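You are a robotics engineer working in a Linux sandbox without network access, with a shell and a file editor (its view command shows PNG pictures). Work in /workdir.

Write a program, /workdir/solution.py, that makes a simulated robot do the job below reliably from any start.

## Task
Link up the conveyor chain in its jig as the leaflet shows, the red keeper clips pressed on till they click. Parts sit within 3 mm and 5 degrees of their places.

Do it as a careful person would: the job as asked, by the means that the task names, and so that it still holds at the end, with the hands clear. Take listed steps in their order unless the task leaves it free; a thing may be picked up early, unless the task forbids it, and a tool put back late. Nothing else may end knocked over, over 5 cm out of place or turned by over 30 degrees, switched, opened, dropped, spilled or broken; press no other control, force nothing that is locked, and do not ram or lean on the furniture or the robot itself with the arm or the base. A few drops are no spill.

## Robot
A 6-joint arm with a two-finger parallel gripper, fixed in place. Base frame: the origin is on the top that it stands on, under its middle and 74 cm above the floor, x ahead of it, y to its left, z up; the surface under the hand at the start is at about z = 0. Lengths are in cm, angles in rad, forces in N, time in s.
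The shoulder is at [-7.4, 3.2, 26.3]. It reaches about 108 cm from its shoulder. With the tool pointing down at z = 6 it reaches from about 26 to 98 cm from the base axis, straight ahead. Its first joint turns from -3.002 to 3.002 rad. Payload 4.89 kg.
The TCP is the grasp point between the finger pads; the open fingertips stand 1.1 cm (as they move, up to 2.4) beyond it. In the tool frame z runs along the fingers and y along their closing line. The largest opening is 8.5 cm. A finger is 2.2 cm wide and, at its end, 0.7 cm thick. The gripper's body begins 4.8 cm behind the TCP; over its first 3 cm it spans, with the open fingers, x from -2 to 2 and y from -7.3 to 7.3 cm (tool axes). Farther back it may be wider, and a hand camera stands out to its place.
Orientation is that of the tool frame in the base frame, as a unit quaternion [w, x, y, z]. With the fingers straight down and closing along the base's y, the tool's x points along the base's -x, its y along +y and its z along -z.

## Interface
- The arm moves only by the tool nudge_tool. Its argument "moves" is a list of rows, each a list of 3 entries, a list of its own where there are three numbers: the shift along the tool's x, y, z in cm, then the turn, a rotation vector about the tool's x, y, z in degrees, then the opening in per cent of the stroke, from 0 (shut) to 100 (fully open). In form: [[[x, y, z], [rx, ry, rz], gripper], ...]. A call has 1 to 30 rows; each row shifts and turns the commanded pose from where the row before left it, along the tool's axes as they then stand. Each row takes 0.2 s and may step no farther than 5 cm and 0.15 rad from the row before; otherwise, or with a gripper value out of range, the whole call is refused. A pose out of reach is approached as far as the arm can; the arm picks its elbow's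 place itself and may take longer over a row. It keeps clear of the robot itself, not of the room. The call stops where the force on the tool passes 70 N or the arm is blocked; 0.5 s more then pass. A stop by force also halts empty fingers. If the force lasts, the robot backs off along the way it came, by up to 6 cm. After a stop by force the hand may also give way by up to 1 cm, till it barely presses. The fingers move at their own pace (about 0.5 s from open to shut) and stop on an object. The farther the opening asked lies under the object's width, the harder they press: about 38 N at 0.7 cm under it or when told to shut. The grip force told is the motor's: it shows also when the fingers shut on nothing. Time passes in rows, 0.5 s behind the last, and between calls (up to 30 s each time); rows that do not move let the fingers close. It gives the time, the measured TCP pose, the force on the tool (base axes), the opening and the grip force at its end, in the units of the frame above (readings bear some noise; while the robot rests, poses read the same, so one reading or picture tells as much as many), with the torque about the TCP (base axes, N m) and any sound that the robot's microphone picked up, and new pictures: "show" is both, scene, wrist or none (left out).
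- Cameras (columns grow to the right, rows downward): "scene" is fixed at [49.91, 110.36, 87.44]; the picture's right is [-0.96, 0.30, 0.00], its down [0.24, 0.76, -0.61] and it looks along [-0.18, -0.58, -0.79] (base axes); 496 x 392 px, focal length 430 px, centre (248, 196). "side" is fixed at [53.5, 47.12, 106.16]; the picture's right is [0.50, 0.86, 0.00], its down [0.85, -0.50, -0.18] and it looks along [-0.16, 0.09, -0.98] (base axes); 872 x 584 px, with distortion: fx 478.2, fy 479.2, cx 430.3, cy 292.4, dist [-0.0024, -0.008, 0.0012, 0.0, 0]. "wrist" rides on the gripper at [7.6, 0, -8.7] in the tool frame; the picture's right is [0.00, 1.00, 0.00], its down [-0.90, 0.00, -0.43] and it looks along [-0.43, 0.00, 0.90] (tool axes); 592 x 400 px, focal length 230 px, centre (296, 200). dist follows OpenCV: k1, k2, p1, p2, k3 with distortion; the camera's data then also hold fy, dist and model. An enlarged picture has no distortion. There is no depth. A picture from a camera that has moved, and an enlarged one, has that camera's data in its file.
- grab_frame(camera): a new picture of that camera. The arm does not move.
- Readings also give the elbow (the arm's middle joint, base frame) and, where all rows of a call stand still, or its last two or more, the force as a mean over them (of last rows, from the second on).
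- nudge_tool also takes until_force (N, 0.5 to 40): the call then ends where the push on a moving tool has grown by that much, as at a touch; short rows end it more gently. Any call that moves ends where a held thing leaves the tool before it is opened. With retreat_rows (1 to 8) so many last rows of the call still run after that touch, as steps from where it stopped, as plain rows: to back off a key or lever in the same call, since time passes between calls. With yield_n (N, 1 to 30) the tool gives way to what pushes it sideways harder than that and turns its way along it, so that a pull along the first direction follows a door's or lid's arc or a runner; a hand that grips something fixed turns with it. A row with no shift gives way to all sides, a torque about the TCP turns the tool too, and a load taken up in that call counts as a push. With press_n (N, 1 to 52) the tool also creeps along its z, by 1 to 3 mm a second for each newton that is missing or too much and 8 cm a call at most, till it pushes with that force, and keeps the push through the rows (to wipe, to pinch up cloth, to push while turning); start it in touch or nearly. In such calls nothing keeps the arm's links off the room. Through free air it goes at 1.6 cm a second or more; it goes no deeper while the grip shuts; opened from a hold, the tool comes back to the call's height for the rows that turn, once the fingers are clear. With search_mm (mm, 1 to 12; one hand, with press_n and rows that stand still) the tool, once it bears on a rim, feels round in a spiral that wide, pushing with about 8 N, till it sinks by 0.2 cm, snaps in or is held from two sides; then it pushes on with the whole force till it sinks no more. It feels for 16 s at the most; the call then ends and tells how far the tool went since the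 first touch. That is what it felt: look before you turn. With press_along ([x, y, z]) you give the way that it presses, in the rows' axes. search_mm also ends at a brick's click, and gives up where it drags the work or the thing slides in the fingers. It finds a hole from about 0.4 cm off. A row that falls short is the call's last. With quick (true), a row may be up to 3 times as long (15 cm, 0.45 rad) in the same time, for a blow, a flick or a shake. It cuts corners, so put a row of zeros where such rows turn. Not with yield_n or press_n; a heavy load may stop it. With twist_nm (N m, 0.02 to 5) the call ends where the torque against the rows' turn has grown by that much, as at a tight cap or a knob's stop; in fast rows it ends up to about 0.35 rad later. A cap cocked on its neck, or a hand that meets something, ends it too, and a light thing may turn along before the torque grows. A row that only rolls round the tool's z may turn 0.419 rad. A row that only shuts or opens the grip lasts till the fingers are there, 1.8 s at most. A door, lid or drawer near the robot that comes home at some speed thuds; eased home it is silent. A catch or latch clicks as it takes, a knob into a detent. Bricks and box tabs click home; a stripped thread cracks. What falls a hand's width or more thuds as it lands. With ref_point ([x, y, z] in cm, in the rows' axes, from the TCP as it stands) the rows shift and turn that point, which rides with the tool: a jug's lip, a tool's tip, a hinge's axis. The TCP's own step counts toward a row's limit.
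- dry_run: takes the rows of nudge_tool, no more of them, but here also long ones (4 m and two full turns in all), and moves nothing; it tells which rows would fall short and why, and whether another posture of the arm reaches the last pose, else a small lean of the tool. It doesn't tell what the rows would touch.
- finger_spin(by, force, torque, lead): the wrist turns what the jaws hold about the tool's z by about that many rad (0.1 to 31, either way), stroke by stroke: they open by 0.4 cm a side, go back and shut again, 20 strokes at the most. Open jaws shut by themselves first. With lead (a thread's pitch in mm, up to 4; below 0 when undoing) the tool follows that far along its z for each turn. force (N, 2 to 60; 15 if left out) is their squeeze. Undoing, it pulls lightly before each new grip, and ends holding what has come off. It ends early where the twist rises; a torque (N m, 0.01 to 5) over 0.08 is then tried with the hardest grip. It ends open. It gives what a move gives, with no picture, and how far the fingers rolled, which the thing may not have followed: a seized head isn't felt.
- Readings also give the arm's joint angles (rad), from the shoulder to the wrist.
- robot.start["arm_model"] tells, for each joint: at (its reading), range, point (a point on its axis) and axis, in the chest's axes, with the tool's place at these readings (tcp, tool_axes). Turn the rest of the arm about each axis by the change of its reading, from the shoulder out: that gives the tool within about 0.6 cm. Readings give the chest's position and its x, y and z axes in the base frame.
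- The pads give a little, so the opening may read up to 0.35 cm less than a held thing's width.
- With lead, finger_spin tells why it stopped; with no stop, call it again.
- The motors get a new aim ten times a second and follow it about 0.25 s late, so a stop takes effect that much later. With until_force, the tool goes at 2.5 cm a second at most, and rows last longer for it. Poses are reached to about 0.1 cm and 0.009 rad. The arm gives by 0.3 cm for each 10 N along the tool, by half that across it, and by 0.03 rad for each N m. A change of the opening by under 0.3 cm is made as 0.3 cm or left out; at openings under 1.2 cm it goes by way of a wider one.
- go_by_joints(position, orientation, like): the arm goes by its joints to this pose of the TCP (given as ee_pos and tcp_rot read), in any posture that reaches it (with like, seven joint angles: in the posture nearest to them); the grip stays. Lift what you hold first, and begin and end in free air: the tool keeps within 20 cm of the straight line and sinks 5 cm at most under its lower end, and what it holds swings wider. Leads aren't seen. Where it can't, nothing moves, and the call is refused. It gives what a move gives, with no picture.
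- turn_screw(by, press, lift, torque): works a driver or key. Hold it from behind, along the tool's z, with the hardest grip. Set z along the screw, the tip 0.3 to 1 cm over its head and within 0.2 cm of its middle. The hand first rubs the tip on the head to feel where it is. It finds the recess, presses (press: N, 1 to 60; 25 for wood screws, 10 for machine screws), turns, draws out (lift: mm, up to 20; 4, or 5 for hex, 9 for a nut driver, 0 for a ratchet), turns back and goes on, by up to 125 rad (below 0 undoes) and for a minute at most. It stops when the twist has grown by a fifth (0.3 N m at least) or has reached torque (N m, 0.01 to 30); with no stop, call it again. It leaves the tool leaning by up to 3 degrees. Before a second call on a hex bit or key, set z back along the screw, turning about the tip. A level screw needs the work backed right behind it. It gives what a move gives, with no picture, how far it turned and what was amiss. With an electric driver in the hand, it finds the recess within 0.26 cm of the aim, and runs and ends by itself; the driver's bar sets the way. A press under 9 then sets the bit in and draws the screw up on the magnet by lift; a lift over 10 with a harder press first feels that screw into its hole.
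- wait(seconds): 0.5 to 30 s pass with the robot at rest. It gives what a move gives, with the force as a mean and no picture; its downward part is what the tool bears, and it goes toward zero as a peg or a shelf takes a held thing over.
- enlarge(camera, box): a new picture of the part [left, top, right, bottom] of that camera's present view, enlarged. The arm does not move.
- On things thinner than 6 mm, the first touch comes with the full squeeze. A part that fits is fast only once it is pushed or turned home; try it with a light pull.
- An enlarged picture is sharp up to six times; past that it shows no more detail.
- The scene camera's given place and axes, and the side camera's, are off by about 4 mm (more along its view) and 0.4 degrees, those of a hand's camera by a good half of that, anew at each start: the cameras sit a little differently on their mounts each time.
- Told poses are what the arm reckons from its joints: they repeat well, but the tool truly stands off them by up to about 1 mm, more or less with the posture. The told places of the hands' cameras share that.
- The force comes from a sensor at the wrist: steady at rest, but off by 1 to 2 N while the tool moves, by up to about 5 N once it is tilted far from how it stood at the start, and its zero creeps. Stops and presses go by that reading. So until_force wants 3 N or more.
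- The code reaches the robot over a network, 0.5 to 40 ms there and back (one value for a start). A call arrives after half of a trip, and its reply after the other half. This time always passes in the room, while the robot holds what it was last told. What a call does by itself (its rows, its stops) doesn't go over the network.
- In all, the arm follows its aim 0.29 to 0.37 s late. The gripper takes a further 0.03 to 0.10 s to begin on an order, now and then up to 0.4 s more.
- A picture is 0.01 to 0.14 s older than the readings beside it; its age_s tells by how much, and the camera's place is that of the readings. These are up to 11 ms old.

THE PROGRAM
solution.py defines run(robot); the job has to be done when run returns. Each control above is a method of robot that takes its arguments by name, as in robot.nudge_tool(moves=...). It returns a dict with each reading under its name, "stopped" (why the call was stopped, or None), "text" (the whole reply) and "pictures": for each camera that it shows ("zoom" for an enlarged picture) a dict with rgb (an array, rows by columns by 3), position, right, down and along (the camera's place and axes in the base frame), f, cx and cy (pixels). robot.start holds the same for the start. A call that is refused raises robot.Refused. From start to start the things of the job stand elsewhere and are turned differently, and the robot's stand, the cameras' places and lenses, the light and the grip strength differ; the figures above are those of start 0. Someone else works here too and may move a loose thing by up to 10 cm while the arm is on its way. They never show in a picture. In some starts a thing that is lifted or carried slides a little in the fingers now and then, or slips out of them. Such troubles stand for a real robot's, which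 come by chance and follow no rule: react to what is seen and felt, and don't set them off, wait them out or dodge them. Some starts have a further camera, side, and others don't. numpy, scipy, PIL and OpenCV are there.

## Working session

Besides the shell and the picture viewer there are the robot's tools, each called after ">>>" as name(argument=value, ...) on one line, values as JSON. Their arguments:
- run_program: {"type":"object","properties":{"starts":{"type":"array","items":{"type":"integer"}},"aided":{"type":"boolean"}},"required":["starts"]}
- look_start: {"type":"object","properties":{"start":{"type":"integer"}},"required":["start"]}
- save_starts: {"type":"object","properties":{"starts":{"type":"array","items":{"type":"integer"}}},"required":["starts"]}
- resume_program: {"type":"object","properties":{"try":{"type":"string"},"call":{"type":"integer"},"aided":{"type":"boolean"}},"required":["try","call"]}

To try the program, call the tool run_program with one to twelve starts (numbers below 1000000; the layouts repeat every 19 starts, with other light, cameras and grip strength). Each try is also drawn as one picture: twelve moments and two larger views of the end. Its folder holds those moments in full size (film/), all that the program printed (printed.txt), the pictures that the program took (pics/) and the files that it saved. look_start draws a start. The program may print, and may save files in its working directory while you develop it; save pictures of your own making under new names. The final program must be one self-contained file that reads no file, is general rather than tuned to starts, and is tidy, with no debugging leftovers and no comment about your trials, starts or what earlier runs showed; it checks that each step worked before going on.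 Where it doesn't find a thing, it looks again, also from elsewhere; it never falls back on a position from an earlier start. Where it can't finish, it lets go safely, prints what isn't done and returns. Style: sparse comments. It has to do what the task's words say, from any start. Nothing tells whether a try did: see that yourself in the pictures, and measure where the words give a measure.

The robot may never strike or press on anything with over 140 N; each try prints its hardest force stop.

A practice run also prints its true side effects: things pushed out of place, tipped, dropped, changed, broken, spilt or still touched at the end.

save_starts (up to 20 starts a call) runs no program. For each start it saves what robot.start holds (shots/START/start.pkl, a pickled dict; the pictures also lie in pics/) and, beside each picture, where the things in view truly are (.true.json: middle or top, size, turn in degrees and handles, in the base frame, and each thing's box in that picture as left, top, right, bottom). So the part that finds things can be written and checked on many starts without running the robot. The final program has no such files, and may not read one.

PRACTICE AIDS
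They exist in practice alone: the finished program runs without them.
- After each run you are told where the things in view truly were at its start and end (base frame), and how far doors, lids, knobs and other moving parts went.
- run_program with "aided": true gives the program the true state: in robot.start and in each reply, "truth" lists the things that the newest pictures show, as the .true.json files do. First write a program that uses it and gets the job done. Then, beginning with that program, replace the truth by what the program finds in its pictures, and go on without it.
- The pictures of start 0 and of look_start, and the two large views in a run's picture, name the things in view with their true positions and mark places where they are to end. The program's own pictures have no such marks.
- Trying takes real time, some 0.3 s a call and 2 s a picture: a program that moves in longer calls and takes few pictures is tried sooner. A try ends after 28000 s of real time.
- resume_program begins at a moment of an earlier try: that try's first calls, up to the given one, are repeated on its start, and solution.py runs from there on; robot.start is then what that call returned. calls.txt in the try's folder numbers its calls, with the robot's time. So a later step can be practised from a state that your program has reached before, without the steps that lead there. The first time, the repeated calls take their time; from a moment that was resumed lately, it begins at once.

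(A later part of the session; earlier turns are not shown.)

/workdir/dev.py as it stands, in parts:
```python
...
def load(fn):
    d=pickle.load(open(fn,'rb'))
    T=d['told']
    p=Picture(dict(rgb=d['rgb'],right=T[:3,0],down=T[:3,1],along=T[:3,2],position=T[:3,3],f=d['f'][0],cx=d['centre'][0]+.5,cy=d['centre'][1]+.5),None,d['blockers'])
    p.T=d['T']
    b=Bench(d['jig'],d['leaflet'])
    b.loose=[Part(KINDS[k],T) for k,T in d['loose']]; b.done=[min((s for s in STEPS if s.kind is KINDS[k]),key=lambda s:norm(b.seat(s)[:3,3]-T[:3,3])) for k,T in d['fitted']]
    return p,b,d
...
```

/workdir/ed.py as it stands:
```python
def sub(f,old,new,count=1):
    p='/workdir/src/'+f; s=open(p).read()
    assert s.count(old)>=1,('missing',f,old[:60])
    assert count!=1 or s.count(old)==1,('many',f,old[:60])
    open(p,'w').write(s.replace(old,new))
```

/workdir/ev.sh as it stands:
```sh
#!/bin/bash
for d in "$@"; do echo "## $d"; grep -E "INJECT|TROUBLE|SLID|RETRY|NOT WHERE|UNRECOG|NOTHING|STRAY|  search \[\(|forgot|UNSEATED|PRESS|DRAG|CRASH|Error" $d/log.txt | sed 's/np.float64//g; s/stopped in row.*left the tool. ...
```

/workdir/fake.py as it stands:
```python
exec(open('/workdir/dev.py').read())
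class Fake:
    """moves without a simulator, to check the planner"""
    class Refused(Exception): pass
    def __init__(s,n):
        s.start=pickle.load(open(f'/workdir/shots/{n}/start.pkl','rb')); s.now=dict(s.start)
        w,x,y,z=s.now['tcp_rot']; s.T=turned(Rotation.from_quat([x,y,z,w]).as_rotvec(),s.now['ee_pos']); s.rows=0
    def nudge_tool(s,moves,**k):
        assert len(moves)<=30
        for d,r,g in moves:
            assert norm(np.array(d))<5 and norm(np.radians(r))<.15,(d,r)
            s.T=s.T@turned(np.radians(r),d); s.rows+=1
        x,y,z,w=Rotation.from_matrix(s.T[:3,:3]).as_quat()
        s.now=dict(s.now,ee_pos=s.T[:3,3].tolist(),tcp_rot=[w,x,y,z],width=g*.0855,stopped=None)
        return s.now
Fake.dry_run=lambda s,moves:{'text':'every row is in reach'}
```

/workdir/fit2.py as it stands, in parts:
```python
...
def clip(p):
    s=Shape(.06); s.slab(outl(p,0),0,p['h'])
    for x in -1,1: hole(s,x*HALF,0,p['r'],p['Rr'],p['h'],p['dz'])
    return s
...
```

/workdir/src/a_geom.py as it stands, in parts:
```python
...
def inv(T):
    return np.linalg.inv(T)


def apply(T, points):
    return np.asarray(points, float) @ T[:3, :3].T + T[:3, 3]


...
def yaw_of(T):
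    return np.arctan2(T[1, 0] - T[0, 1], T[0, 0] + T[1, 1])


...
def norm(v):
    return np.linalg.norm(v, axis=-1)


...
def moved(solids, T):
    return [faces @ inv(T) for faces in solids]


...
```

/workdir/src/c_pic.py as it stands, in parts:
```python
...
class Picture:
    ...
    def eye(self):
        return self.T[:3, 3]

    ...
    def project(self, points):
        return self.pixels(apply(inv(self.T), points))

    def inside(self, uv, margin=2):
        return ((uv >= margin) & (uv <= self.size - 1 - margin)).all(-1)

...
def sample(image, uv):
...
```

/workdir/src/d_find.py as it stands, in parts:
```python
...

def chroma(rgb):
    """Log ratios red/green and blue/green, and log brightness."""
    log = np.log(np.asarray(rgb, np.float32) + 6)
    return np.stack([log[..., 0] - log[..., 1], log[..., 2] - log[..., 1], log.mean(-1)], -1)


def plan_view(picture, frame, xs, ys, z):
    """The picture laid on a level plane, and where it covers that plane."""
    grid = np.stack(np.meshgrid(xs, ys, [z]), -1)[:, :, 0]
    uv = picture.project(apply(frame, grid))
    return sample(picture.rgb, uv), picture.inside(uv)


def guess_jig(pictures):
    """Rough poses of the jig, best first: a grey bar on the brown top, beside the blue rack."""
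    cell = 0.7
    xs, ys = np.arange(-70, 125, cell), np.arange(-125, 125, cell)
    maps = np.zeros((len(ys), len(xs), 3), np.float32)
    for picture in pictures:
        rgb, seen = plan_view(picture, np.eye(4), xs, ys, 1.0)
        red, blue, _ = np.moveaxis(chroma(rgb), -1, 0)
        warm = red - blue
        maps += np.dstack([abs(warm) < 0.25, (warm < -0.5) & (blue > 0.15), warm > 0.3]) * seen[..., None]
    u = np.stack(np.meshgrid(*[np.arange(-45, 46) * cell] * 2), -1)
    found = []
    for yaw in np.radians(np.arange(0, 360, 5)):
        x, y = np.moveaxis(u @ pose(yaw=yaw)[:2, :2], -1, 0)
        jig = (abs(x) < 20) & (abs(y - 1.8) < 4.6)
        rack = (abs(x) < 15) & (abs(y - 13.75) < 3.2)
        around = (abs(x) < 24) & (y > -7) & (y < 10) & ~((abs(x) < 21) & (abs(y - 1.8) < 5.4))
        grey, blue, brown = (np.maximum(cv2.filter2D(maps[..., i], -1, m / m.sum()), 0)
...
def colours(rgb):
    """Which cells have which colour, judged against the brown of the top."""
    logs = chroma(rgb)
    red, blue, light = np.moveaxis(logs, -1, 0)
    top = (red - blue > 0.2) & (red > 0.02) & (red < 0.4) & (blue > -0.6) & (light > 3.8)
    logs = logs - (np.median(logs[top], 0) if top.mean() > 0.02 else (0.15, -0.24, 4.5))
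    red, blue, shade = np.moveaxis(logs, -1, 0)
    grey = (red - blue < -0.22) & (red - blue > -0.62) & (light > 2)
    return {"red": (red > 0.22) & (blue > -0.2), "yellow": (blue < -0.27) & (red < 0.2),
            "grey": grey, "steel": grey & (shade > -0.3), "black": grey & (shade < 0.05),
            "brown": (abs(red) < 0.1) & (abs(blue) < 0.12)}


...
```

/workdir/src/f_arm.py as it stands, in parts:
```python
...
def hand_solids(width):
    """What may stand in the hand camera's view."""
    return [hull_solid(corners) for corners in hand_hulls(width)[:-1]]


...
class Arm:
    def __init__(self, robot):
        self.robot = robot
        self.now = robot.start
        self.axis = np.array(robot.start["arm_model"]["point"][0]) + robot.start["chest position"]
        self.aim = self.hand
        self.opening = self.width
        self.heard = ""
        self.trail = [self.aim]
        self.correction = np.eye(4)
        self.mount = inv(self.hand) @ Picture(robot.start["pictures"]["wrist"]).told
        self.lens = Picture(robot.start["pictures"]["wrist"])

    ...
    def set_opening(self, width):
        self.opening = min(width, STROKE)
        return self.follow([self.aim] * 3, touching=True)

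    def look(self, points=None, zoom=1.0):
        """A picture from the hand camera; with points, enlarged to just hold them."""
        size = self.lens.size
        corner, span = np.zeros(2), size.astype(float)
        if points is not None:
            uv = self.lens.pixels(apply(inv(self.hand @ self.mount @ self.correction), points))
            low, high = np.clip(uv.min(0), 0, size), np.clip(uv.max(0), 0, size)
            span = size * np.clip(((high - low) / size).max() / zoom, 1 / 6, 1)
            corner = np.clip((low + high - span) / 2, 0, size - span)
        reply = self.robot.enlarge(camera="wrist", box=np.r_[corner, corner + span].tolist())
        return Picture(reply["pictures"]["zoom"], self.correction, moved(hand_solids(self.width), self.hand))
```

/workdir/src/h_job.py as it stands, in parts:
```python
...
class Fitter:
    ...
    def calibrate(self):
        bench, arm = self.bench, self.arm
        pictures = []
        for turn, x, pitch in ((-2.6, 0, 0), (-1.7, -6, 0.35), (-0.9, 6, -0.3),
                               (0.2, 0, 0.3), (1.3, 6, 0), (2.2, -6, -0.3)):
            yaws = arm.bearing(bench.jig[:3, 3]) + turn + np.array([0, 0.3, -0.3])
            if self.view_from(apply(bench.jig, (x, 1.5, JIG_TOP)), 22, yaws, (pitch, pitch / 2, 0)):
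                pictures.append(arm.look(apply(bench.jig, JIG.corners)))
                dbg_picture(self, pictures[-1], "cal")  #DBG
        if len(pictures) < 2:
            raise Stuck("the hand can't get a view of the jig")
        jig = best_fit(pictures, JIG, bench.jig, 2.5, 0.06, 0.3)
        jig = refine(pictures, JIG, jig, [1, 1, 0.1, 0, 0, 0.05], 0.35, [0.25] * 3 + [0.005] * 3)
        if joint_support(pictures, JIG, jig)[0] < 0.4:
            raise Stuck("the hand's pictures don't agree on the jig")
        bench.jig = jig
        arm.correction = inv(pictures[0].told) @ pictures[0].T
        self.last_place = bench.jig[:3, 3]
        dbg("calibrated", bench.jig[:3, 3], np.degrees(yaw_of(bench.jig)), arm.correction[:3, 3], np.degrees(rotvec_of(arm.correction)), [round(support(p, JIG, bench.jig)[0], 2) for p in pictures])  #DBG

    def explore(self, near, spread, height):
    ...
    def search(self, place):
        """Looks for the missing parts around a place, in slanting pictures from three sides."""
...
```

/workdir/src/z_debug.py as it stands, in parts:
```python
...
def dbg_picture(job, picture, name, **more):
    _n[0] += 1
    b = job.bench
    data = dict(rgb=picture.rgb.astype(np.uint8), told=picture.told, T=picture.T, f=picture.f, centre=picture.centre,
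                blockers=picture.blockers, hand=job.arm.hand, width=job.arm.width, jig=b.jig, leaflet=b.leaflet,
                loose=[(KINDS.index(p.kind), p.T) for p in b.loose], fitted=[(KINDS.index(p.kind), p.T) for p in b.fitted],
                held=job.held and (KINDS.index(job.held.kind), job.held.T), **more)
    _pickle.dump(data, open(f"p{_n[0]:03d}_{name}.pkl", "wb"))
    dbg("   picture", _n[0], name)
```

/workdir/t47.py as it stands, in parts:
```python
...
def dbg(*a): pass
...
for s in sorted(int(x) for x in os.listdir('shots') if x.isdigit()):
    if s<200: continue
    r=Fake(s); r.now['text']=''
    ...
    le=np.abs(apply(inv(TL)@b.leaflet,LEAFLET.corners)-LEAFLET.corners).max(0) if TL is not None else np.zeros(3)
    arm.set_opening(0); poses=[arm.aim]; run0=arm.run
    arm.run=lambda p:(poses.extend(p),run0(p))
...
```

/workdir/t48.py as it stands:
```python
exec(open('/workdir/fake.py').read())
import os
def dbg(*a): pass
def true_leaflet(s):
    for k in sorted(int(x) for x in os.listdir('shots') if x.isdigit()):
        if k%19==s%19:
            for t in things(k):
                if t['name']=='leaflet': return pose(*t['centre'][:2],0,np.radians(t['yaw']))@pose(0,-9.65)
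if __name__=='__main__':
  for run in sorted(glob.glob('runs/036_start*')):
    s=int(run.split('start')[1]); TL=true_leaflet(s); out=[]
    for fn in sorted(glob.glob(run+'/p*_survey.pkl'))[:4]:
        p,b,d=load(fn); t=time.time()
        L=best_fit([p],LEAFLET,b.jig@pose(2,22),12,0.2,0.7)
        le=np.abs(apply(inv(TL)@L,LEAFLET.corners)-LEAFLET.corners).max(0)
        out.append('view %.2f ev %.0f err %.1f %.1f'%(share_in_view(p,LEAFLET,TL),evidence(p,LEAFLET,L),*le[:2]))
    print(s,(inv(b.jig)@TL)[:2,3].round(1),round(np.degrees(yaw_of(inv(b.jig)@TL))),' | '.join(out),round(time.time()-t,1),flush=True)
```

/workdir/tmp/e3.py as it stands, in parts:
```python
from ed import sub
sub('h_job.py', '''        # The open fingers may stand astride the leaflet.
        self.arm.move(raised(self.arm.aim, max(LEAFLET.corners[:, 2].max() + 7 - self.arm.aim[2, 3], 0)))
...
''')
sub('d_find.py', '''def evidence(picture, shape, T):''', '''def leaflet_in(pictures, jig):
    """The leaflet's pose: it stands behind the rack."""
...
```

View /workdir/tmp/m.png

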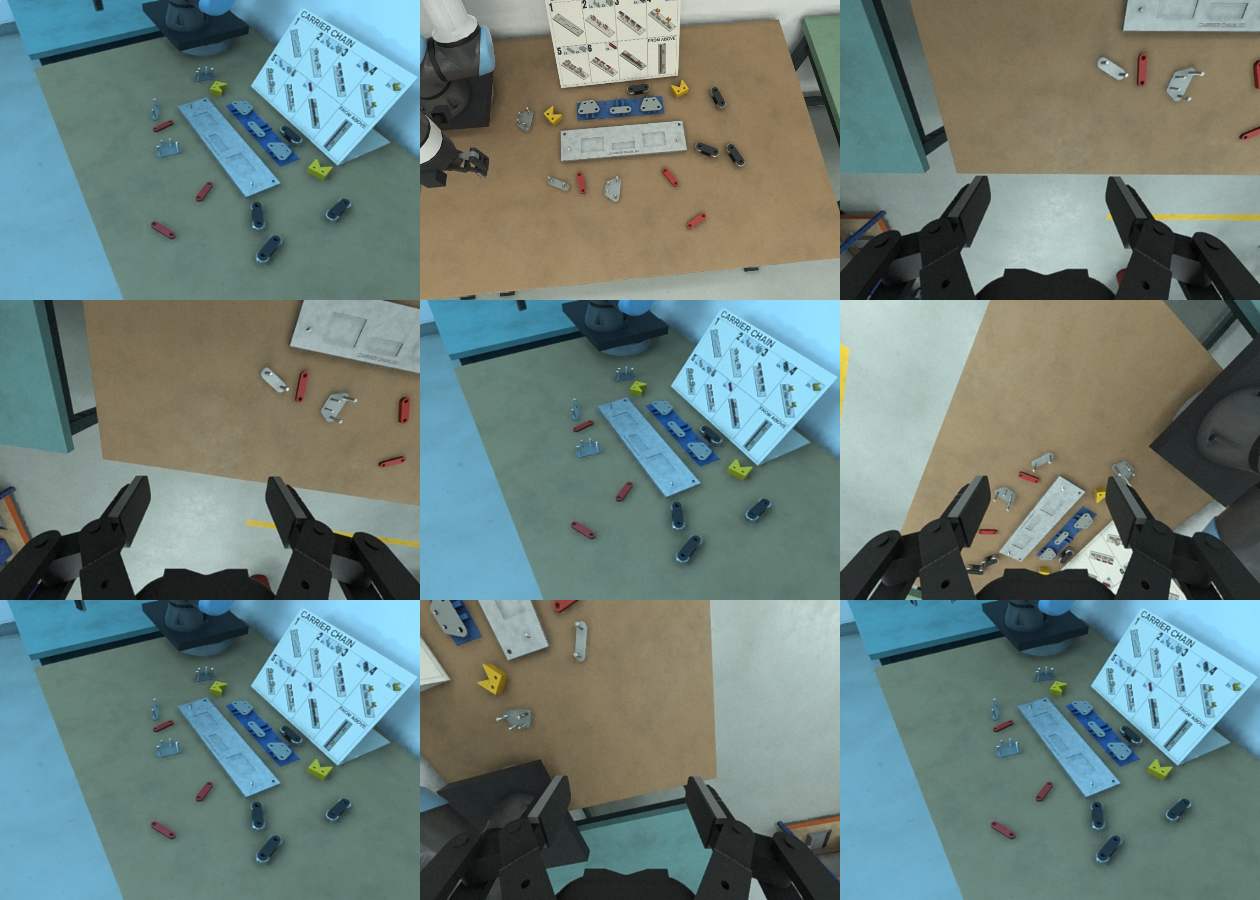

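```bash
cd /workdir && cat > t51.py <<'EOF'
exec(open('/workdir/t48.py').read().split("if __name__")[0])
B=pickle.load(open('tmp/benches.pkl','rb'))
rows=[]
for s in sorted(int(x) for x in os.listdir('shots') if x.isdigit()):
    st=pickle.load(open(f'shots/{s}/start.pkl','rb')); J=B[s%19][0]
    pts=apply(J,[(x,y,0) for x in np.arange(-30,40,.7) for y in np.r_[-30:-5:.7,7.5:10:.7,18:20:.7]])
    for c,d in st['pictures'].items():
        p=Picture(d); uv=p.project(pts); ok=p.inside(uv)&(apply(inv(p.T),pts)[:,2]>1)
        if c=='wrist': ok&=uv[:,1]<225
        if ok.sum()<100: continue
        rows.append((s,c,*np.median(chroma(sample(p.rgb,uv[ok])),0)))
for c in 'scene','side','wrist':
    a=np.array([r[2:] for r in rows if r[1]==c]); print(c,len(a)); print(np.percentile(a,[0,2,10,50,90,98,100],axis=0).T)
m=np.median([r[2:] for r in rows],0)
for r in rows:
    if abs(r[2]-m[0])>0.13 or abs(r[3]-m[1])>0.13 or abs(r[4]-m[2])>0.6: print(r[0],r[1],np.round(r[2:],2))
EOF
python t51.py
```

```text
scene 119
[[-0.226  0.081  0.116  0.156  0.202  0.222  0.236]
 [-0.365 -0.318 -0.305 -0.264 -0.218 -0.181 -0.066]
 [ 4.473  4.565  4.619  4.76   4.899  4.97   5.034]]
side 119
[[ 0.019  0.067  0.098  0.15   0.195  0.223  0.246]
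 [-0.328 -0.322 -0.294 -0.241 -0.186 -0.149 -0.136]
 [ 4.505  4.563  4.598  4.722  4.875  4.994  5.213]]
wrist 116
[[ 0.07   0.076  0.096  0.145  0.19   0.207  0.228]
 [-0.329 -0.318 -0.291 -0.233 -0.183 -0.165 -0.122]
 [ 4.572  4.613  4.676  4.834  5.029  5.128  5.212]]
442 scene [-0.23 -0.07  4.77]
475 side [ 0.02 -0.16  4.65]
```

```bash
cd /workdir && cat > t52.py <<'EOF'
exec(open('/workdir/t48.py').read().split("if __name__")[0])
B=pickle.load(open('tmp/benches.pkl','rb'))
def top_colour(rgb):
    logs=chroma(cv2.GaussianBlur(rgb,(0,0),2))[::4,::4].reshape(-1,3)
    logs=logs[logs[:,2]>np.percentile(logs[:,2],90)-1.2]
    warm=logs[:,0]-logs[:,1]
    return np.median(logs[warm>np.percentile(warm,90)-0.12],0)
rows=[]
for s in sorted(int(x) for x in os.listdir('shots') if x.isdigit()):
    st=pickle.load(open(f'shots/{s}/start.pkl','rb')); J=B[s%19][0]
    pts=apply(J,[(x,y,0) for x in np.arange(-30,40,.7) for y in np.r_[-30:-5:.7,7.5:10:.7,18:20:.7]])
    for c,d in st['pictures'].items():
        p=Picture(d); uv=p.project(pts); ok=p.inside(uv)&(apply(inv(p.T),pts)[:,2]>1)
        if c=='wrist': ok&=uv[:,1]<225
        if ok.sum()<100: continue
        true=np.median(chroma(sample(p.rgb,uv[ok])),0)
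        g=p.rgb.mean(2); hp=g-cv2.GaussianBlur(g,(0,0),1.0)
        grain=np.median(abs(hp[tuple(uv[ok].round().astype(int).T[::-1])]))
        gm=lambda sg: np.hypot(*np.gradient(cv2.GaussianBlur(g,(0,0),sg)))
        a,b_=gm(0.5),gm(2.0); m=b_>np.percentile(b_,98)
        rows.append((s,c,abs(top_colour(p.rgb)-true)[:2].max(),grain,np.percentile(a[m],80)/np.percentile(b_[m],80),(p.rgb.max(2)>=254).mean()))
for c in 'scene','side','wrist':
    a=np.array([r[2:] for r in rows if r[1]==c]); print(c,len(a)); print(np.percentile(a,[0,2,10,50,90,98,100],axis=0).T)
    R=[r for r in rows if r[1]==c]
    print(' worst colour',[r[0] for r in sorted(R,key=lambda r:-r[2])[:3]],'grain',[r[0] for r in sorted(R,key=lambda r:-r[3])[:3]],'blur',[r[0] for r in sorted(R,key=lambda r:r[4])[:3]],'sat',[r[0] for r in sorted(R,key=lambda r:-r[5])[:3]])
EOF
python t52.py
```

```text
scene 119
[[0.    0.    0.001 0.002 0.004 0.006 0.01 ]
 [0.444 0.492 0.55  0.758 1.315 1.448 1.503]
 [2.116 2.232 2.352 2.725 3.156 3.345 3.395]
 [0.    0.    0.    0.    0.001 0.016 0.029]]
 worst colour [424, 61, 461] grain [5, 462, 60] blur [8, 406, 11] sat [442, 405, 60]
side 119
[[0.003 0.004 0.006 0.01  0.015 0.019 0.03 ]
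 [0.381 0.396 0.437 0.702 1.176 1.269 1.351]
 [2.163 2.197 2.242 2.447 2.728 2.855 2.935]
 [0.    0.    0.    0.    0.002 0.022 0.27 ]]
 worst colour [453, 8, 466] grain [448, 456, 437] blur [401, 467, 17] sat [405, 427, 61]
wrist 116
[[0.001 0.002 0.003 0.009 0.019 0.024 0.032]
 [0.359 0.384 0.447 0.693 1.13  1.307 1.355]
 [1.625 1.755 1.916 2.323 2.7   2.954 3.028]
 [0.    0.    0.    0.    0.02  0.132 0.21 ]]
 worst colour [447, 47, 61] grain [479, 63, 0] blur [438, 410, 56] sat [7, 48, 61]
```

```bash
cd /workdir && cat > tmp/e4.py <<'EOF'
from ed import sub
sub('d_find.py', '''def plan_view(picture, frame, xs, ys, z):''', '''def balance(rgb):
    """Gains that give the top, the warmest large surface in a wide picture, its usual brown."""
    logs = chroma(cv2.GaussianBlur(rgb, (0, 0), 2)).reshape(-1, 3)
    logs = logs[logs[:, 2] > np.percentile(logs[:, 2], 90) - 1.2]
    warm = logs[:, 0] - logs[:, 1]
    red, blue, _ = BROWN - np.median(logs[warm > np.percentile(warm, 90) - 0.12], 0)
    return np.exp([red, 0, blue], dtype=np.float32)


def plan_view(picture, frame, xs, ys, z):''')
sub('d_find.py', '''def chroma(rgb):''', '''BROWN = (0.15, -0.24, 4.5)


def chroma(rgb):''')
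sub('d_find.py', '''else (0.15, -0.24, 4.5))''', '''else BROWN)''')
sub('d_find.py', '''        red, blue, _ = np.moveaxis(chroma(rgb), -1, 0)
        warm = red - blue
        maps''', '''        red, blue, _ = np.moveaxis(chroma(rgb * balance(picture.rgb)), -1, 0)
        warm = red - blue
        maps''')
sub('f_arm.py', '''        self.correction = np.eye(4)
''', '''        self.correction, self.gains = np.eye(4), 1.0
''')
sub('f_arm.py', '''        return Picture(reply["pictures"]["zoom"], self.correction, moved(hand_solids(self.width), self.hand))''',
'''        picture = Picture(reply["pictures"]["zoom"], self.correction, moved(hand_solids(self.width), self.hand))
        picture.rgb = picture.rgb * self.gains
        return picture''')
sub('h_job.py', '''        arm.correction = inv(pictures[0].told) @ pictures[0].T
''', '''        arm.correction = inv(pictures[0].told) @ pictures[0].T
        arm.gains = balance(arm.look().rgb)
        dbg("gains", arm.gains)  #DBG
''')
sub('z_debug.py', 'picture.rgb.astype(np.uint8)', 'np.clip(picture.rgb, 0, 255).astype(np.uint8)')
EOF
PYTHONPATH=. python tmp/e4.py && cat > exp11.py <<'EOF'
_init = Picture.__init__
_cast = {}
def __init__(self, data, *a, **k):
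    _init(self, data, *a, **k)
    if self.dist is None and self.rgb.shape[1] != 496:
        self.rgb = np.clip(self.rgb * _cast["g"], 0, 255).round()
Picture.__init__ = __init__
_run = run
def run(robot):
    robot.start["pictures"].pop("side", None)
    casts = [(0.68, 1, 1.21), (1.3, 0.97, 0.65), (0.7, 1.03, 1.4), (0.85, 1.15, 0.85), (1.15, 0.85, 1.15)]
    i = int(open("/workdir/tmp/cast.txt").read()); open("/workdir/tmp/cast.txt", "w").write(str(i + 1))
    _cast["g"] = np.float32(casts[i % 5])
    dbg("INJECT cast", _cast["g"])
    _run(robot)
EOF
echo 0 > tmp/cast.txt; sed -i 's/    arm.move(raised(arm.aim, max(LEAFLET.*$//; s/    if s<200: continue//' t47.py; python - <<'EOF'
s=open('/workdir/t47.py').read()
s=s[:s.index("    arm.set_opening(0); poses")]+"    print(s,'jig %.1f %.1f'%(norm(je[:2,3]),np.degrees(yaw_of(je))),'<<<'*int(norm(je[:2,3])>2),flush=True)\n"
open('/workdir/t53.py','w').write(s)
EOF
(OMP_NUM_THREADS=1 timeout 560 python t53.py side > tmp/o_side.txt 2>&1 &) ; OMP_NUM_THREADS=1 timeout 560 python t53.py noside > tmp/o_noside.txt 2>&1; sleep 60; wc -l tmp/o_*side.txt; grep -E "<<<|NOT|Error" tmp/o_side.txt tmp/o_noside.txt; grep "^442" tmp/o_*side.txt; python build.py exp11.py
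```

```text
 119 tmp/o_noside.txt
 119 tmp/o_side.txt
 238 total
tmp/o_noside.txt:9 jig 2.1 -0.2 <<<
tmp/o_noside.txt:62 jig 2.1 -0.5 <<<
tmp/o_noside.txt:442 jig 0.6 -0.3 
tmp/o_side.txt:442 jig 0.5 -0.1 
2007 lines
```

>>> run_program(starts=[442,405,410,438,479])

```text
start 442: the program ran to its end; ended at 1543 s after 647 calls; force stops 0; side effects: none; picture: runs/044_start442/film.png
truly, at the start (base frame, cm): wide pin link middle [35.6, 50.5, 2.1], turned 169.0 degrees; wide side plate middle [7.9, 44.2, 1.4], turned 92.0 degrees; narrow pin link middle [32.5, 33.5, 2.1], turned 64.0 degrees; narrow side plate middle [10.0, 55.0, 1.4], turned 90.0 degrees; wide pin link middle [10.4, 22.3, 2.1], turned 170.0 degrees; wide side plate middle [8.8, 65.5, 1.4], turned 90.0 degrees; black roller link middle [8.5, 89.0, 1.2], turned 16.0 degrees; black roller link middle [26.2, 81.9, 1.2], turned -117.0 degrees; black roller link middle [2.9, 61.8, 1.2], turned -86.0 degrees; black roller link middle [28.8, 90.7, 1.2], turned -155.0 degrees; yellow vee carrier middle [10.0, 32.1, 1.2], turned 40.0 degrees; yellow vee carrier middle [3.9, 76.3, 1.2], turned 114.0 degrees; red keeper clip middle [32.8, 40.7, 0.5], turned -169.0 degrees; red keeper clip middle [47.2, 75.1, 0.5], turned 118.0 degrees; red keeper clip middle [33.6, 68.9, 0.5], turned 34.0 degrees
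truly, at the end (base frame, cm): wide pin link middle [21.0, 44.8, 2.9], turned 90.0 degrees; wide side plate middle [7.9, 44.2, 1.4], turned 92.0 degrees; narrow pin link middle [22.3, 55.0, 2.9], turned -90.0 degrees; narrow side plate middle [14.4, 56.6, 0.2], turned 90.0 degrees; wide pin link middle [21.1, 65.2, 2.9], turned 90.0 degrees; wide side plate middle [8.8, 65.5, 1.4], turned 90.0 degrees; black roller link middle [22.3, 60.2, 2.4], turned -90.0 degrees; black roller link middle [22.3, 49.9, 2.4], turned -90.0 degrees; black roller link middle [22.3, 39.8, 2.4], turned -90.0 degrees; black roller link middle [22.3, 70.3, 2.4], turned 90.0 degrees; yellow vee carrier middle [18.6, 44.8, 2.4], turned 91.0 degrees; yellow vee carrier middle [18.6, 65.2, 2.4], turned 90.0 degrees; red keeper clip middle [32.8, 40.7, 0.5], turned -169.0 degrees; red keeper clip middle [47.2, 75.1, 0.5], turned 118.0 degrees; red keeper clip middle [33.6, 68.9, 0.5], turned 34.0 degrees; leaflet middle [-10.9, 55.5, 13.3], turned 92.0 degrees
narrow pin link: stopped in row 6: the held thing left the tool
roller link: stopped in row 5: the held thing left the tool
roller link: stopped in row 7: the held thing left the tool
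narrow side plate: stopped in row 4: the held thing left the tool
narrow side plate: the grip missed
narrow side plate: the grip missed
narrow side plate: the grip missed
narrow side plate: the grip missed
narrow side plate: the grip missed
narrow side plate: the grip missed
narrow side plate: the grip missed
narrow side plate: the grip missed
narrow side plate: the grip missed
narrow side plate: the grip missed
narrow side plate: the grip missed
narrow side plate: it is no longer where it was
narrow side plate: the grip missed
narrow side plate: the grip missed
narrow side plate: the grip missed
Stopped: too many attempts
Not done: the narrow side plate at 0 pitches from the jig's middle
Not done: the wide side plate at -2 pitches from the jig's middle
Not done: the wide side plate at 2 pitches from the jig's middle
Not done: the keeper clip at 0 pitches from the jig's middle
Not done: the keeper clip at -2 pitches from the jig's middle
Not done: the keeper clip at 2 pitches from the jig's middle

start 405: the program ran to its end; ended at 752 s after 437 calls; force stops 0; side effects: none; picture: runs/044_start405/film.png
truly, at the start (base frame, cm): wide pin link middle [32.3, -30.9, 2.1], turned -92.0 degrees; wide side plate middle [44.5, 1.0, 1.4], turned 0.0 degrees; narrow pin link middle [38.1, -23.5, 2.1], turned -96.0 degrees; narrow side plate middle [53.5, 1.6, 1.4], turned 2.0 degrees; wide pin link middle [28.3, -7.8, 2.1], turned -119.0 degrees; wide side plate middle [65.5, 1.0, 1.4], turned 0.0 degrees; black roller link middle [80.0, -31.6, 1.2], turned -115.0 degrees; black roller link middle [77.4, -21.3, 1.2], turned -11.0 degrees; black roller link middle [88.4, -16.3, 1.2], turned 4.0 degrees; black roller link middle [86.3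, -1.4, 1.2], turned -63.0 degrees; yellow vee carrier middle [32.4, 4.0, 1.2], turned -156.0 degrees; yellow vee carrier middle [85.2, 10.5, 1.2], turned 36.0 degrees; red keeper clip middle [65.3, -34.1, 0.5], turned 83.0 degrees; red keeper clip middle [74.5, 0.5, 0.5], turned 121.0 degrees; red keeper clip middle [47.3, -25.8, 0.5], turned 162.0 degrees
truly, at the end (base frame, cm): wide pin link middle [44.8, -11.3, 2.9], turned 0.0 degrees; wide side plate middle [44.8, -11.3, 3.8], turned 0.0 degrees; narrow pin link middle [55.0, -12.5, 2.9], turned 180.0 degrees; narrow side plate middle [55.0, -12.5, 3.8], turned 0.0 degrees; wide pin link middle [65.2, -11.3, 2.9], turned 0.0 degrees; wide side plate middle [65.1, -11.3, 3.8], turned 0.0 degrees; black roller link middle [49.9, -12.5, 2.4], turned 180.0 degrees; black roller link middle [60.1, -12.6, 2.4], turned 0.0 degrees; black roller link middle [39.7, -12.5, 2.4], turned 0.0 degrees; black roller link middle [70.2, -12.5, 2.4], turned -179.0 degrees; yellow vee carrier middle [65.2, -8.9, 2.4], turned 0.0 degrees; yellow vee carrier middle [44.8, -8.9, 2.4], turned 0.0 degrees; red keeper clip middle [44.8, -12.5, 4.5], turned -180.0 degrees; red keeper clip middle [65.2, -12.6, 4.5], turned 180.0 degrees; red keeper clip middle [55.0, -12.5, 4.5], turned 180.0 degrees; leaflet middle [51.4, 21.1, 13.3], turned 0.0 degrees
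wide side plate: stopped in row 5: the held thing left the tool
wide side plate: stopped in row 5: the held thing left the tool
The chain is linked up and its three clips are on.

start 410: the program ran to its end; ended at 568 s after 356 calls; force stops 0; side effects: none; picture: runs/044_start410/film.png
truly, at the start (base frame, cm): wide pin link middle [76.8, -12.6, 2.1], turned -75.0 degrees; wide side plate middle [65.5, -41.0, 1.4], turned -180.0 degrees; narrow pin link middle [87.7, -18.9, 2.1], turned 89.0 degrees; narrow side plate middle [55.1, -39.1, 1.4], turned -178.0 degrees; wide pin link middle [87.2, -28.1, 2.1], turned -177.0 degrees; wide side plate middle [44.4, -41.6, 1.4], turned 175.0 degrees; black roller link middle [19.1, -45.5, 1.2], turned -9.0 degrees; black roller link middle [49.7, -17.2, 1.2], turned 98.0 degrees; black roller link middle [35.7, 3.2, 1.2], turned -92.0 degrees; black roller link middle [29.9, -39.3, 1.2], turned -76.0 degrees; yellow vee carrier middle [85.6, -35.9, 1.2], turned 96.0 degrees; yellow vee carrier middle [24.0, -52.1, 1.2], turned 122.0 degrees; red keeper clip middle [78.1, -23.6, 0.5], turned 162.0 degrees; red keeper clip middle [56.7, -17.6, 0.5], turned -91.0 degrees; red keeper clip middle [67.7, -20.9, 0.5], turned -179.0 degrees
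truly, at the end (base frame, cm): wide pin link middle [44.8, -28.8, 2.9], turned 180.0 degrees; wide side plate middle [65.2, -28.7, 3.8], turned 180.0 degrees; narrow pin link middle [55.0, -27.5, 2.9], turned -180.0 degrees; narrow side plate middle [55.0, -27.5, 3.8], turned -180.0 degrees; wide pin link middle [65.2, -28.7, 2.9], turned -180.0 degrees; wide side plate middle [44.8, -28.7, 3.8], turned 180.0 degrees; black roller link middle [39.7, -27.5, 2.4], turned 0.0 degrees; black roller link middle [60.1, -27.5, 2.4], turned 0.0 degrees; black roller link middle [70.3, -27.5, 2.4], turned -180.0 degrees; black roller link middle [49.9, -27.5, 2.4], turned 0.0 degrees; yellow vee carrier middle [65.2, -31.2, 2.4], turned -180.0 degrees; yellow vee carrier middle [44.8, -31.2, 2.4], turned -180.0 degrees; red keeper clip middle [65.2, -27.5, 4.5], turned 180.0 degrees; red keeper clip middle [44.8, -27.5, 4.5], turned -180.0 degrees; red keeper clip middle [55.0, -27.5, 4.5], turned -180.0 degrees; leaflet middle [54.3, -56.9, 13.3], turned -177.0 degrees
The chain is linked up and its three clips are on.

start 438: the program ran to its end; ended at 804 s after 438 calls; force stops 0; side effects: none; picture: runs/044_start438/film.png
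truly, at the start (base frame, cm): wide pin link middle [46.6, 11.0, 2.1], turned 100.0 degrees; wide side plate middle [60.5, -2.5, 1.4], turned -45.0 degrees; narrow pin link middle [31.9, -10.3, 2.1], turned -147.0 degrees; narrow side plate middle [67.0, -10.7, 1.4], turned -45.0 degrees; wide pin link middle [30.2, -22.9, 2.1], turned -157.0 degrees; wide side plate middle [75.3, -17.3, 1.4], turned -45.0 degrees; black roller link middle [54.9, -50.1, 1.2], turned 33.0 degrees; black roller link middle [72.3, -41.6, 1.2], turned 170.0 degrees; black roller link middle [52.4, -29.8, 1.2], turned -69.0 degrees; black roller link middle [91.1, -44.9, 1.2], turned 55.0 degrees; yellow vee carrier middle [54.4, 16.6, 1.2], turned -166.0 degrees; yellow vee carrier middle [84.8, -27.2, 1.2], turned 68.0 degrees; red keeper clip middle [54.4, -38.6, 0.5], turned 34.0 degrees; red keeper clip middle [67.0, -50.0, 0.5], turned 174.0 degrees; red keeper clip middle [72.7, -6.9, 0.5], turned -65.0 degrees
truly, at the end (base frame, cm): wide pin link middle [52.0, -11.4, 2.9], turned -44.0 degrees; wide side plate middle [52.0, -11.4, 3.8], turned -44.0 degrees; narrow pin link middle [58.3, -19.5, 2.9], turned -45.0 degrees; narrow side plate middle [58.3, -19.5, 3.8], turned -45.0 degrees; wide pin link middle [66.4, -25.8, 2.9], turned -45.0 degrees; wide side plate middle [66.4, -25.8, 3.8], turned -45.0 degrees; black roller link middle [47.6, -8.7, 2.4], turned 134.0 degrees; black roller link middle [61.9, -23.1, 2.4], turned 135.0 degrees; black roller link middle [54.8, -15.9, 2.4], turned 135.0 degrees; black roller link middle [69.1, -30.2, 2.4], turned -45.0 degrees; yellow vee carrier middle [53.7, -9.7, 2.4], turned -44.0 degrees; yellow vee carrier middle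 [68.1, -24.1, 2.4], turned -45.0 degrees; red keeper clip middle [58.3, -19.5, 4.5], turned 135.0 degrees; red keeper clip middle [51.2, -12.3, 4.5], turned 136.0 degrees; red keeper clip middle [65.5, -26.7, 4.5], turned -45.0 degrees; leaflet middle [81.2, 3.4, 13.3], turned -45.0 degrees
roller link: stopped in row 11: the held thing left the tool
roller link: stopped in row 6: the held thing left the tool
The chain is linked up and its three clips are on.

start 479: the program ran to its end; ended at 654 s after 370 calls; force stops 0; side effects: none; picture: runs/044_start479/film.png
truly, at the start (base frame, cm): wide pin link middle [37.2, -31.6, 2.1], turned -168.0 degrees; wide side plate middle [60.5, -2.5, 1.4], turned -45.0 degrees; narrow pin link middle [55.8, 18.2, 2.1], turned 1.0 degrees; narrow side plate middle [67.5, -10.6, 1.4], turned -46.0 degrees; wide pin link middle [46.5, 7.8, 2.1], turned 62.0 degrees; wide side plate middle [75.3, -17.3, 1.4], turned -45.0 degrees; black roller link middle [69.8, -41.5, 1.2], turned 106.0 degrees; black roller link middle [66.4, -52.2, 1.2], turned 174.0 degrees; black roller link middle [50.4, -27.9, 1.2], turned 96.0 degrees; black roller link middle [82.4, -37.4, 1.2], turned -121.0 degrees; yellow vee carrier middle [29.8, -18.7, 1.2], turned -39.0 degrees; yellow vee carrier middle [84.7, -26.6, 1.2], turned -170.0 degrees; red keeper clip middle [70.7, -3.7, 0.5], turned -63.0 degrees; red keeper clip middle [38.8, 2.5, 0.5], turned 8.0 degrees; red keeper clip middle [59.9, -36.6, 0.5], turned 84.0 degrees; leaflet middle [83.0, 3.8, 13.3], turned -44.0 degrees
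truly, at the end (base frame, cm): wide pin link middle [66.4, -25.8, 2.9], turned -45.0 degrees; wide side plate middle [52.0, -11.3, 3.8], turned -45.0 degrees; narrow pin link middle [58.3, -19.5, 2.9], turned 135.0 degrees; narrow side plate middle [58.4, -19.5, 3.8], turned 135.0 degrees; wide pin link middle [52.1, -11.4, 2.9], turned -45.0 degrees; wide side plate middle [66.4, -25.8, 3.8], turned -45.0 degrees; black roller link middle [62.0, -23.1, 2.4], turned 135.0 degrees; black roller link middle [69.1, -30.2, 2.4], turned 135.0 degrees; black roller link middle [54.8, -15.8, 2.4], turned 135.0 degrees; black roller link middle [47.6, -8.6, 2.4], turned -45.0 degrees; yellow vee carrier middle [53.8, -9.6, 2.4], turned -45.0 degrees; yellow vee carrier middle [68.2, -24.1, 2.4], turned -45.0 degrees; red keeper clip middle [65.6, -26.7, 4.5], turned -45.0 degrees; red keeper clip middle [51.2, -12.2, 4.5], turned -45.0 degrees; red keeper clip middle [58.3, -19.5, 4.5], turned 135.0 degrees; leaflet middle [83.0, 3.8, 13.3], turned -44.0 degrees
wide pin link: stopped in row 6: the held thing left the tool
The chain is linked up and its three clips are on.
```

```bash
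cd /workdir; grep -h "INJECT\|gains" runs/044_*/log.txt | cut -c1-100; awk '/===== narrow side plate/{f=1} f' runs/044_start442/log.txt | grep -v picture | sed 's/  */ /g; s/np.float64//' | cut -c1-210 | head -60; ls runs/044_start442 | grep pkl | sed -n '52,66p' | tr '\n' ' '
```

```text
[  0|   0] INJECT cast [1.3  0.97 0.65]
[  9|  39] gains [0.745 1.    1.51 ]
[  0|   0] INJECT cast [0.85 1.15 0.85]
[  9|  35] gains [1.275 1.    1.375]
[  0|   0] INJECT cast [0.68 1.   1.21]
[  8|  33] gains [1.391 1.    0.838]
[  0|   0] INJECT cast [1.15 0.85 1.15]
[  9|  36] gains [0.791 1.    0.758]
[  0|   0] INJECT cast [0.7  1.03 1.4 ]
[  8|  32] gains [1.412 1.    0.838]
[215| 679] ===== narrow side plate 0
[216| 685] pick narrow side plate [10.034 54.989 1.274] 89.899 w 2.29 cost 0.0 open 2.99 direct True lean 0.0 askew 0.0 slide [0. 0. 0.]
[218| 690] call 16 {'until_force': 5} t 621.8 hand [ 9.99 54.98 4.24] F [-0.2 0.6 0.8] w 3.04 {}
[219| 692] call 11 {'until_force': 3.5} t 624.3 hand [10.01 55.01 3.45] F [0.3 0.8 1.4] w 3.04 stopped in row 10: the force on the tool changed by as much {}
[222| 697] gripped 2.28 37.4 off [-0.029 0.004 -0.054] [-0.2, 0.7, 0.7]
[224| 701] call 5 {} t 631.1 hand [21.41 55.01 8.93] F [0.3 0.8 0.7] w 1.29 stopped in row 4: the held thing left the tool; the commande {}
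[224| 701] TROUBLE narrow side plate stopped in row 4: the held thing left the tool; the commanded pose is now the measured one hand [21.41 55.01 8.93] jig [0.078 0.926 9.056]
[225| 702] ===== narrow side plate 0
[228| 725] search [('narrow side plate', (17.2))] [14.115 55.204 0.19 ] jig [0.251 8.222 0.316] tilt 0.707
[228| 731] seated? roller link [-0.03 0.069 0.074] [ 0.098 -0.151 -0.506] (0.656602644885687, 63.72)
[228| 732] seated? roller link [-0.004 0.093 0.057] [ 1.564 0.619 -0.048] (0.7017687895545554, 31.2)
[229| 748] pick narrow side plate [14.116 55.234 0.074] -85.755 w 7.37 cost 6.466 open 8.07 direct False lean 28.0 askew 28.0 slide [0. 0. 0.]
[231| 758] call 21 {'until_force': 5} t 677.0 hand [13.34 55.18 2.38] F [-1.2 -0.1 0.5] w 8.06 {}
[232| 760] call 11 {'until_force': 3.5} t 679.8 hand [13.34 55.16 1.51] F [-0.7 0. 3. ] w 8.09 {}
[235| 764] gripped 6.61 9.5 off [ 0.102 -0.046 0.313] [-4.2, -2.7, 11.7]
[236| 766] TROUBLE narrow side plate the grip missed hand [13.12 55.24 2.18] jig [0.285 9.217 2.306]
[237| 767] ===== narrow side plate 0
[241| 794] search [('narrow side plate', (17.8))] [14.231 55.274 0.136] jig [0.322 8.106 0.262] tilt 0.553
[242| 816] pick narrow side plate [14.272 55.284 0.074] 93.367 w 7.37 cost 6.466 open 8.07 direct False lean 28.0 askew 28.0 slide [0. 0. 0.]
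[244| 823] call 21 {'until_force': 5} t 737.0 hand [13.58 55.27 2.51] F [-1.1 -0.3 0.7] w 8.02 {}
[245| 825] call 12 {'until_force': 3.5} t 740.3 hand [13.51 55.29 1.53] F [-1. 0. 1.2] w 8.06 stopped in row 12: the force on the tool changed by as much {}
[248| 829] gripped 6.5 3.6 off [-0.034 0.04 0.413] [-5.8, -0.9, 10.4]
[249| 831] TROUBLE narrow side plate the grip missed hand [13.25 55.27 2.18] jig [0.315 9.087 2.306]
[250| 832] ===== narrow side plate 0
[253| 854] search [('narrow side plate', (16.3))] [14.342 55.396 0.136] jig [0.444 7.995 0.263] tilt 0.78
[254| 877] pick narrow side plate [14.34 55.42 0.074] 90.628 w 7.37 cost 7.966 open 8.07 direct False lean 28.0 askew 28.0 slide [0. 0. 0.]
[256| 884] call 21 {'until_force': 5} t 793.0 hand [13.58 55.37 2.48] F [-1. 0.5 0.7] w 8.06 {}
[257| 886] call 12 {'until_force': 3.5} t 796.1 hand [13.68 55.39 1.5 ] F [-0.9 0.2 2.9] w 8.06 {}
[260| 889] gripped 6.61 10.9 off [0.012 0.011 0.345] [-7.1, -3.4, 13.7]
[261| 892] TROUBLE narrow side plate the grip missed hand [13.39 55.43 2.24] jig [0.476 8.947 2.366]
[262| 893] ===== narrow side plate 0
[263| 899] NOT WHERE IT WAS narrow side plate [ 9.555 63.389 1.108]
[264| 917] pick narrow side plate [14.445 55.386 0.074] 89.876 w 7.37 cost 7.966 open 8.07 direct False lean 28.0 askew 28.0 slide [0. 0. 0.]
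[266| 924] call 21 {'until_force': 5} t 832.6 hand [13.77 55.4 2.49] F [-0.8 0. 0.7] w 8.09 {}
[267| 927] call 12 {'until_force': 3.5} t 835.8 hand [13.77 55.4 1.52] F [-0.7 0.2 1.5] w 8.09 stopped in row 12: the force on the tool changed by as much {}
[270| 931] gripped 6.57 10.3 off [-0.01 0.013 0.422] [-5.6, -3.5, 12.9]
[271| 933] TROUBLE narrow side plate the grip missed hand [13.42 55.41 2.37] jig [0.456 8.917 2.496]
[272| 935] ===== narrow side plate 0
[275| 957] search [('narrow side plate', (16.4))] [14.373 55.344 0.159] jig [0.393 7.964 0.285] tilt 1.233
[276| 977] pick narrow side plate [14.349 55.354 0.074] 90.018 w 7.37 cost 8.527 open 8.07 direct False lean 16.0 askew 16.0 slide [0. 0. 0.]
[278| 985] call 21 {'until_force': 5} t 885.8 hand [13.93 55.36 2.18] F [0. 0.8 1.1] w 8.06 {}
[279| 986] call 10 {'until_force': 3.5} t 888.5 hand [13.92 55.37 1.43] F [-0.3 0.5 1.7] w 8.06 stopped in row 10: the force on the tool changed by as much {}
[282| 991] gripped 6.65 15.0 off [-0.022 -0.226 0.414] [-3.1, 5.1, 12.6]
[283| 993] TROUBLE narrow side plate the grip missed hand [13.79 55.62 2.23] jig [0.667 8.548 2.356]
[284| 994] ===== narrow side plate 0
[288|1018] search [('narrow side plate', (15.9))] [14.377 55.083 0.165] jig [0.132 7.959 0.292] tilt 0.255
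[292|1078] pick narrow side plate [14.409 55.079 0.074] -89.739 w 7.37 cost 9.041 open 8.07 direct False lean 42.0 askew 42.0 slide [0. 0. 0.]
[294|1088] call 21 {'until_force': 5} t 971.5 hand [13.39 55.06 2.46] F [-1.4 -0.1 -0.2] w 8.02 {}
[295|1091] call 11 {'until_force': 3.5} t 974.4 hand [13.38 55.13 1.59] F [-1.3 0.3 0.3] w 8.06 stopped in row 11: the force on the tool changed by as much {}
[298|1095] gripped 6.65 10.4 off [0.044 0.046 0.363] [-8.4, -1.7, 8.3]
[299|1097] TROUBLE narrow side plate the grip missed hand [13.08 55.12 2.22] jig [0.165 9.256 2.346]
[300|1098] ===== narrow side plate 0
[303|1122] search [('narrow side plate', (16.5))] [14.376 55.088 0.127] jig [0.137 7.96 0.253] tilt 1.152
[306|1166] pick narrow side plate [14.412 55.113 0.074] 89.83 w 7.37 cost 8.92 open 8.07 direct False lean 42.0 askew 42.0 slide [0. 0. 0.]
[308|1175] call 20 {'until_force': 5} t 1047.4 hand [13.45 55.14 2.43] F [-1.6 -0.1 -0.2] w 8.06 {}
[309|1177] call 11 {'until_force': 3.5} t 1050.0 hand [13.32 55.12 1.58] F [-1.3 0.2 0.5] w 8.06 stopped in row 11: the force on the tool changed by as much {}
[312|1181] gripped 6.61 8.0 off [ 0.03 -0.004 0.39 ] [-7.8, -2.6, 7.1]
[313|1183] TROUBLE narrow side plate the grip missed hand [13.02 55.13 2.15] jig [0.175 9.316 2.276]
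[314|1184] ===== narrow side plate 0
[318|1211] search [('narrow side plate', (15.5))] [14.398 55.065 0.155] jig [0.113 7.938 0.281] tilt 0.928
p052_sight.pkl p053_check.pkl p054_pick.pkl p055_sight.pkl p056_check.pkl p057_pick.pkl p058_close.pkl p059_close.pkl p060_close.pkl p061_check.pkl p062_check.pkl p063_pick.pkl p064_close.pkl p065_close.pkl p066_close.pkl 
```

```bash
cd /workdir && cat > t54.py <<'EOF'
import glob,re,collections
S=collections.defaultdict(list)
for fn in sorted(glob.glob('runs/0[234]*/log.txt')):
    if int(fn[5:8])<24: continue
    L=open(fn).read().split('\n')
    for i,l in enumerate(L):
        m=re.search(r'\] pick (.*?) (STRAY)? ?\[.* w ([\d.]+) cost ([\d.]+) .*direct (\w+) lean ([\d.]+) askew ([\d.]+)',l)
        if not m or m[5]=='True': continue
        res='?'
        for k in L[i+1:i+14]:
            if 'TROUBLE' in k: res='slip' if 'held thing' in k else 'miss' if 'missed' in k else 'met' if 'met some' in k else 'caught' if 'caught' in k else 'other'; break
            if 'in hand' in k or 'SLID' in k: res='ok'; break
        S[(m[1],bool(m[2]),round(float(m[3]),1),'lean' if float(m[7])>5 else 'flat')].append(res)
for k in sorted(S): print(k,dict(collections.Counter(S[k])))
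EOF
python t54.py
```

```text
('keeper clip', False, 1.8, 'flat') {'ok': 8}
('keeper clip', False, 1.8, 'lean') {'ok': 7}
('keeper clip', False, 6.8, 'flat') {'ok': 2}
('keeper clip', True, 1.8, 'flat') {'ok': 6}
('keeper clip', True, 6.8, 'flat') {'ok': 1}
('keeper clip', True, 6.8, 'lean') {'ok': 5}
('narrow pin link', False, 5.9, 'lean') {'ok': 12}
('narrow pin link', True, 5.9, 'flat') {'ok': 1}
('narrow pin link', True, 5.9, 'lean') {'ok': 2}
('narrow pin link', True, 7.4, 'lean') {'ok': 2, 'slip': 1}
('narrow side plate', False, 7.4, 'flat') {'ok': 1}
('narrow side plate', False, 7.4, 'lean') {'ok': 1, 'miss': 14}
('narrow side plate', True, 2.3, 'flat') {'ok': 3}
('narrow side plate', True, 2.3, 'lean') {'met': 1, 'caught': 1}
('narrow side plate', True, 7.4, 'flat') {'ok': 1}
('roller link', False, 2.3, 'lean') {'ok': 19, 'slip': 2}
('roller link', False, 2.9, 'flat') {'ok': 1}
('roller link', False, 2.9, 'lean') {'ok': 7}
('roller link', False, 7.9, 'lean') {'slip': 1, 'ok': 4}
('roller link', True, 2.3, 'flat') {'ok': 4}
('roller link', True, 2.4, 'lean') {'ok': 2}
('roller link', True, 2.8, 'flat') {'ok': 1}
('roller link', True, 7.9, 'flat') {'ok': 2}
('roller link', True, 7.9, 'lean') {'ok': 16, 'slip': 2, 'miss': 1}
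('vee carrier', False, 4.8, 'lean') {'ok': 18}
('vee carrier', True, 4.0, 'lean') {'ok': 3}
('vee carrier', True, 4.8, 'flat') {'ok': 3, 'slip': 1}
('vee carrier', True, 4.8, 'lean') {'ok': 2}
('wide pin link', False, 0.8, 'lean') {'ok': 2}
('wide pin link', False, 5.9, 'lean') {'ok': 26}
('wide pin link', True, 5.9, 'flat') {'ok': 7}
('wide side plate', False, 7.4, 'flat') {'ok': 1}
('wide side plate', True, 0.4, 'lean') {'miss': 1}
('wide side plate', True, 4.7, 'flat') {'miss': 6, 'ok': 6, 'caught': 1}
('wide side plate', True, 4.7, 'lean') {'ok': 1}
('wide side plate', True, 7.4, 'flat') {'miss': 9, 'ok': 2}
('wide side plate', True, 7.4, 'lean') {'ok': 3, 'miss': 1}
```

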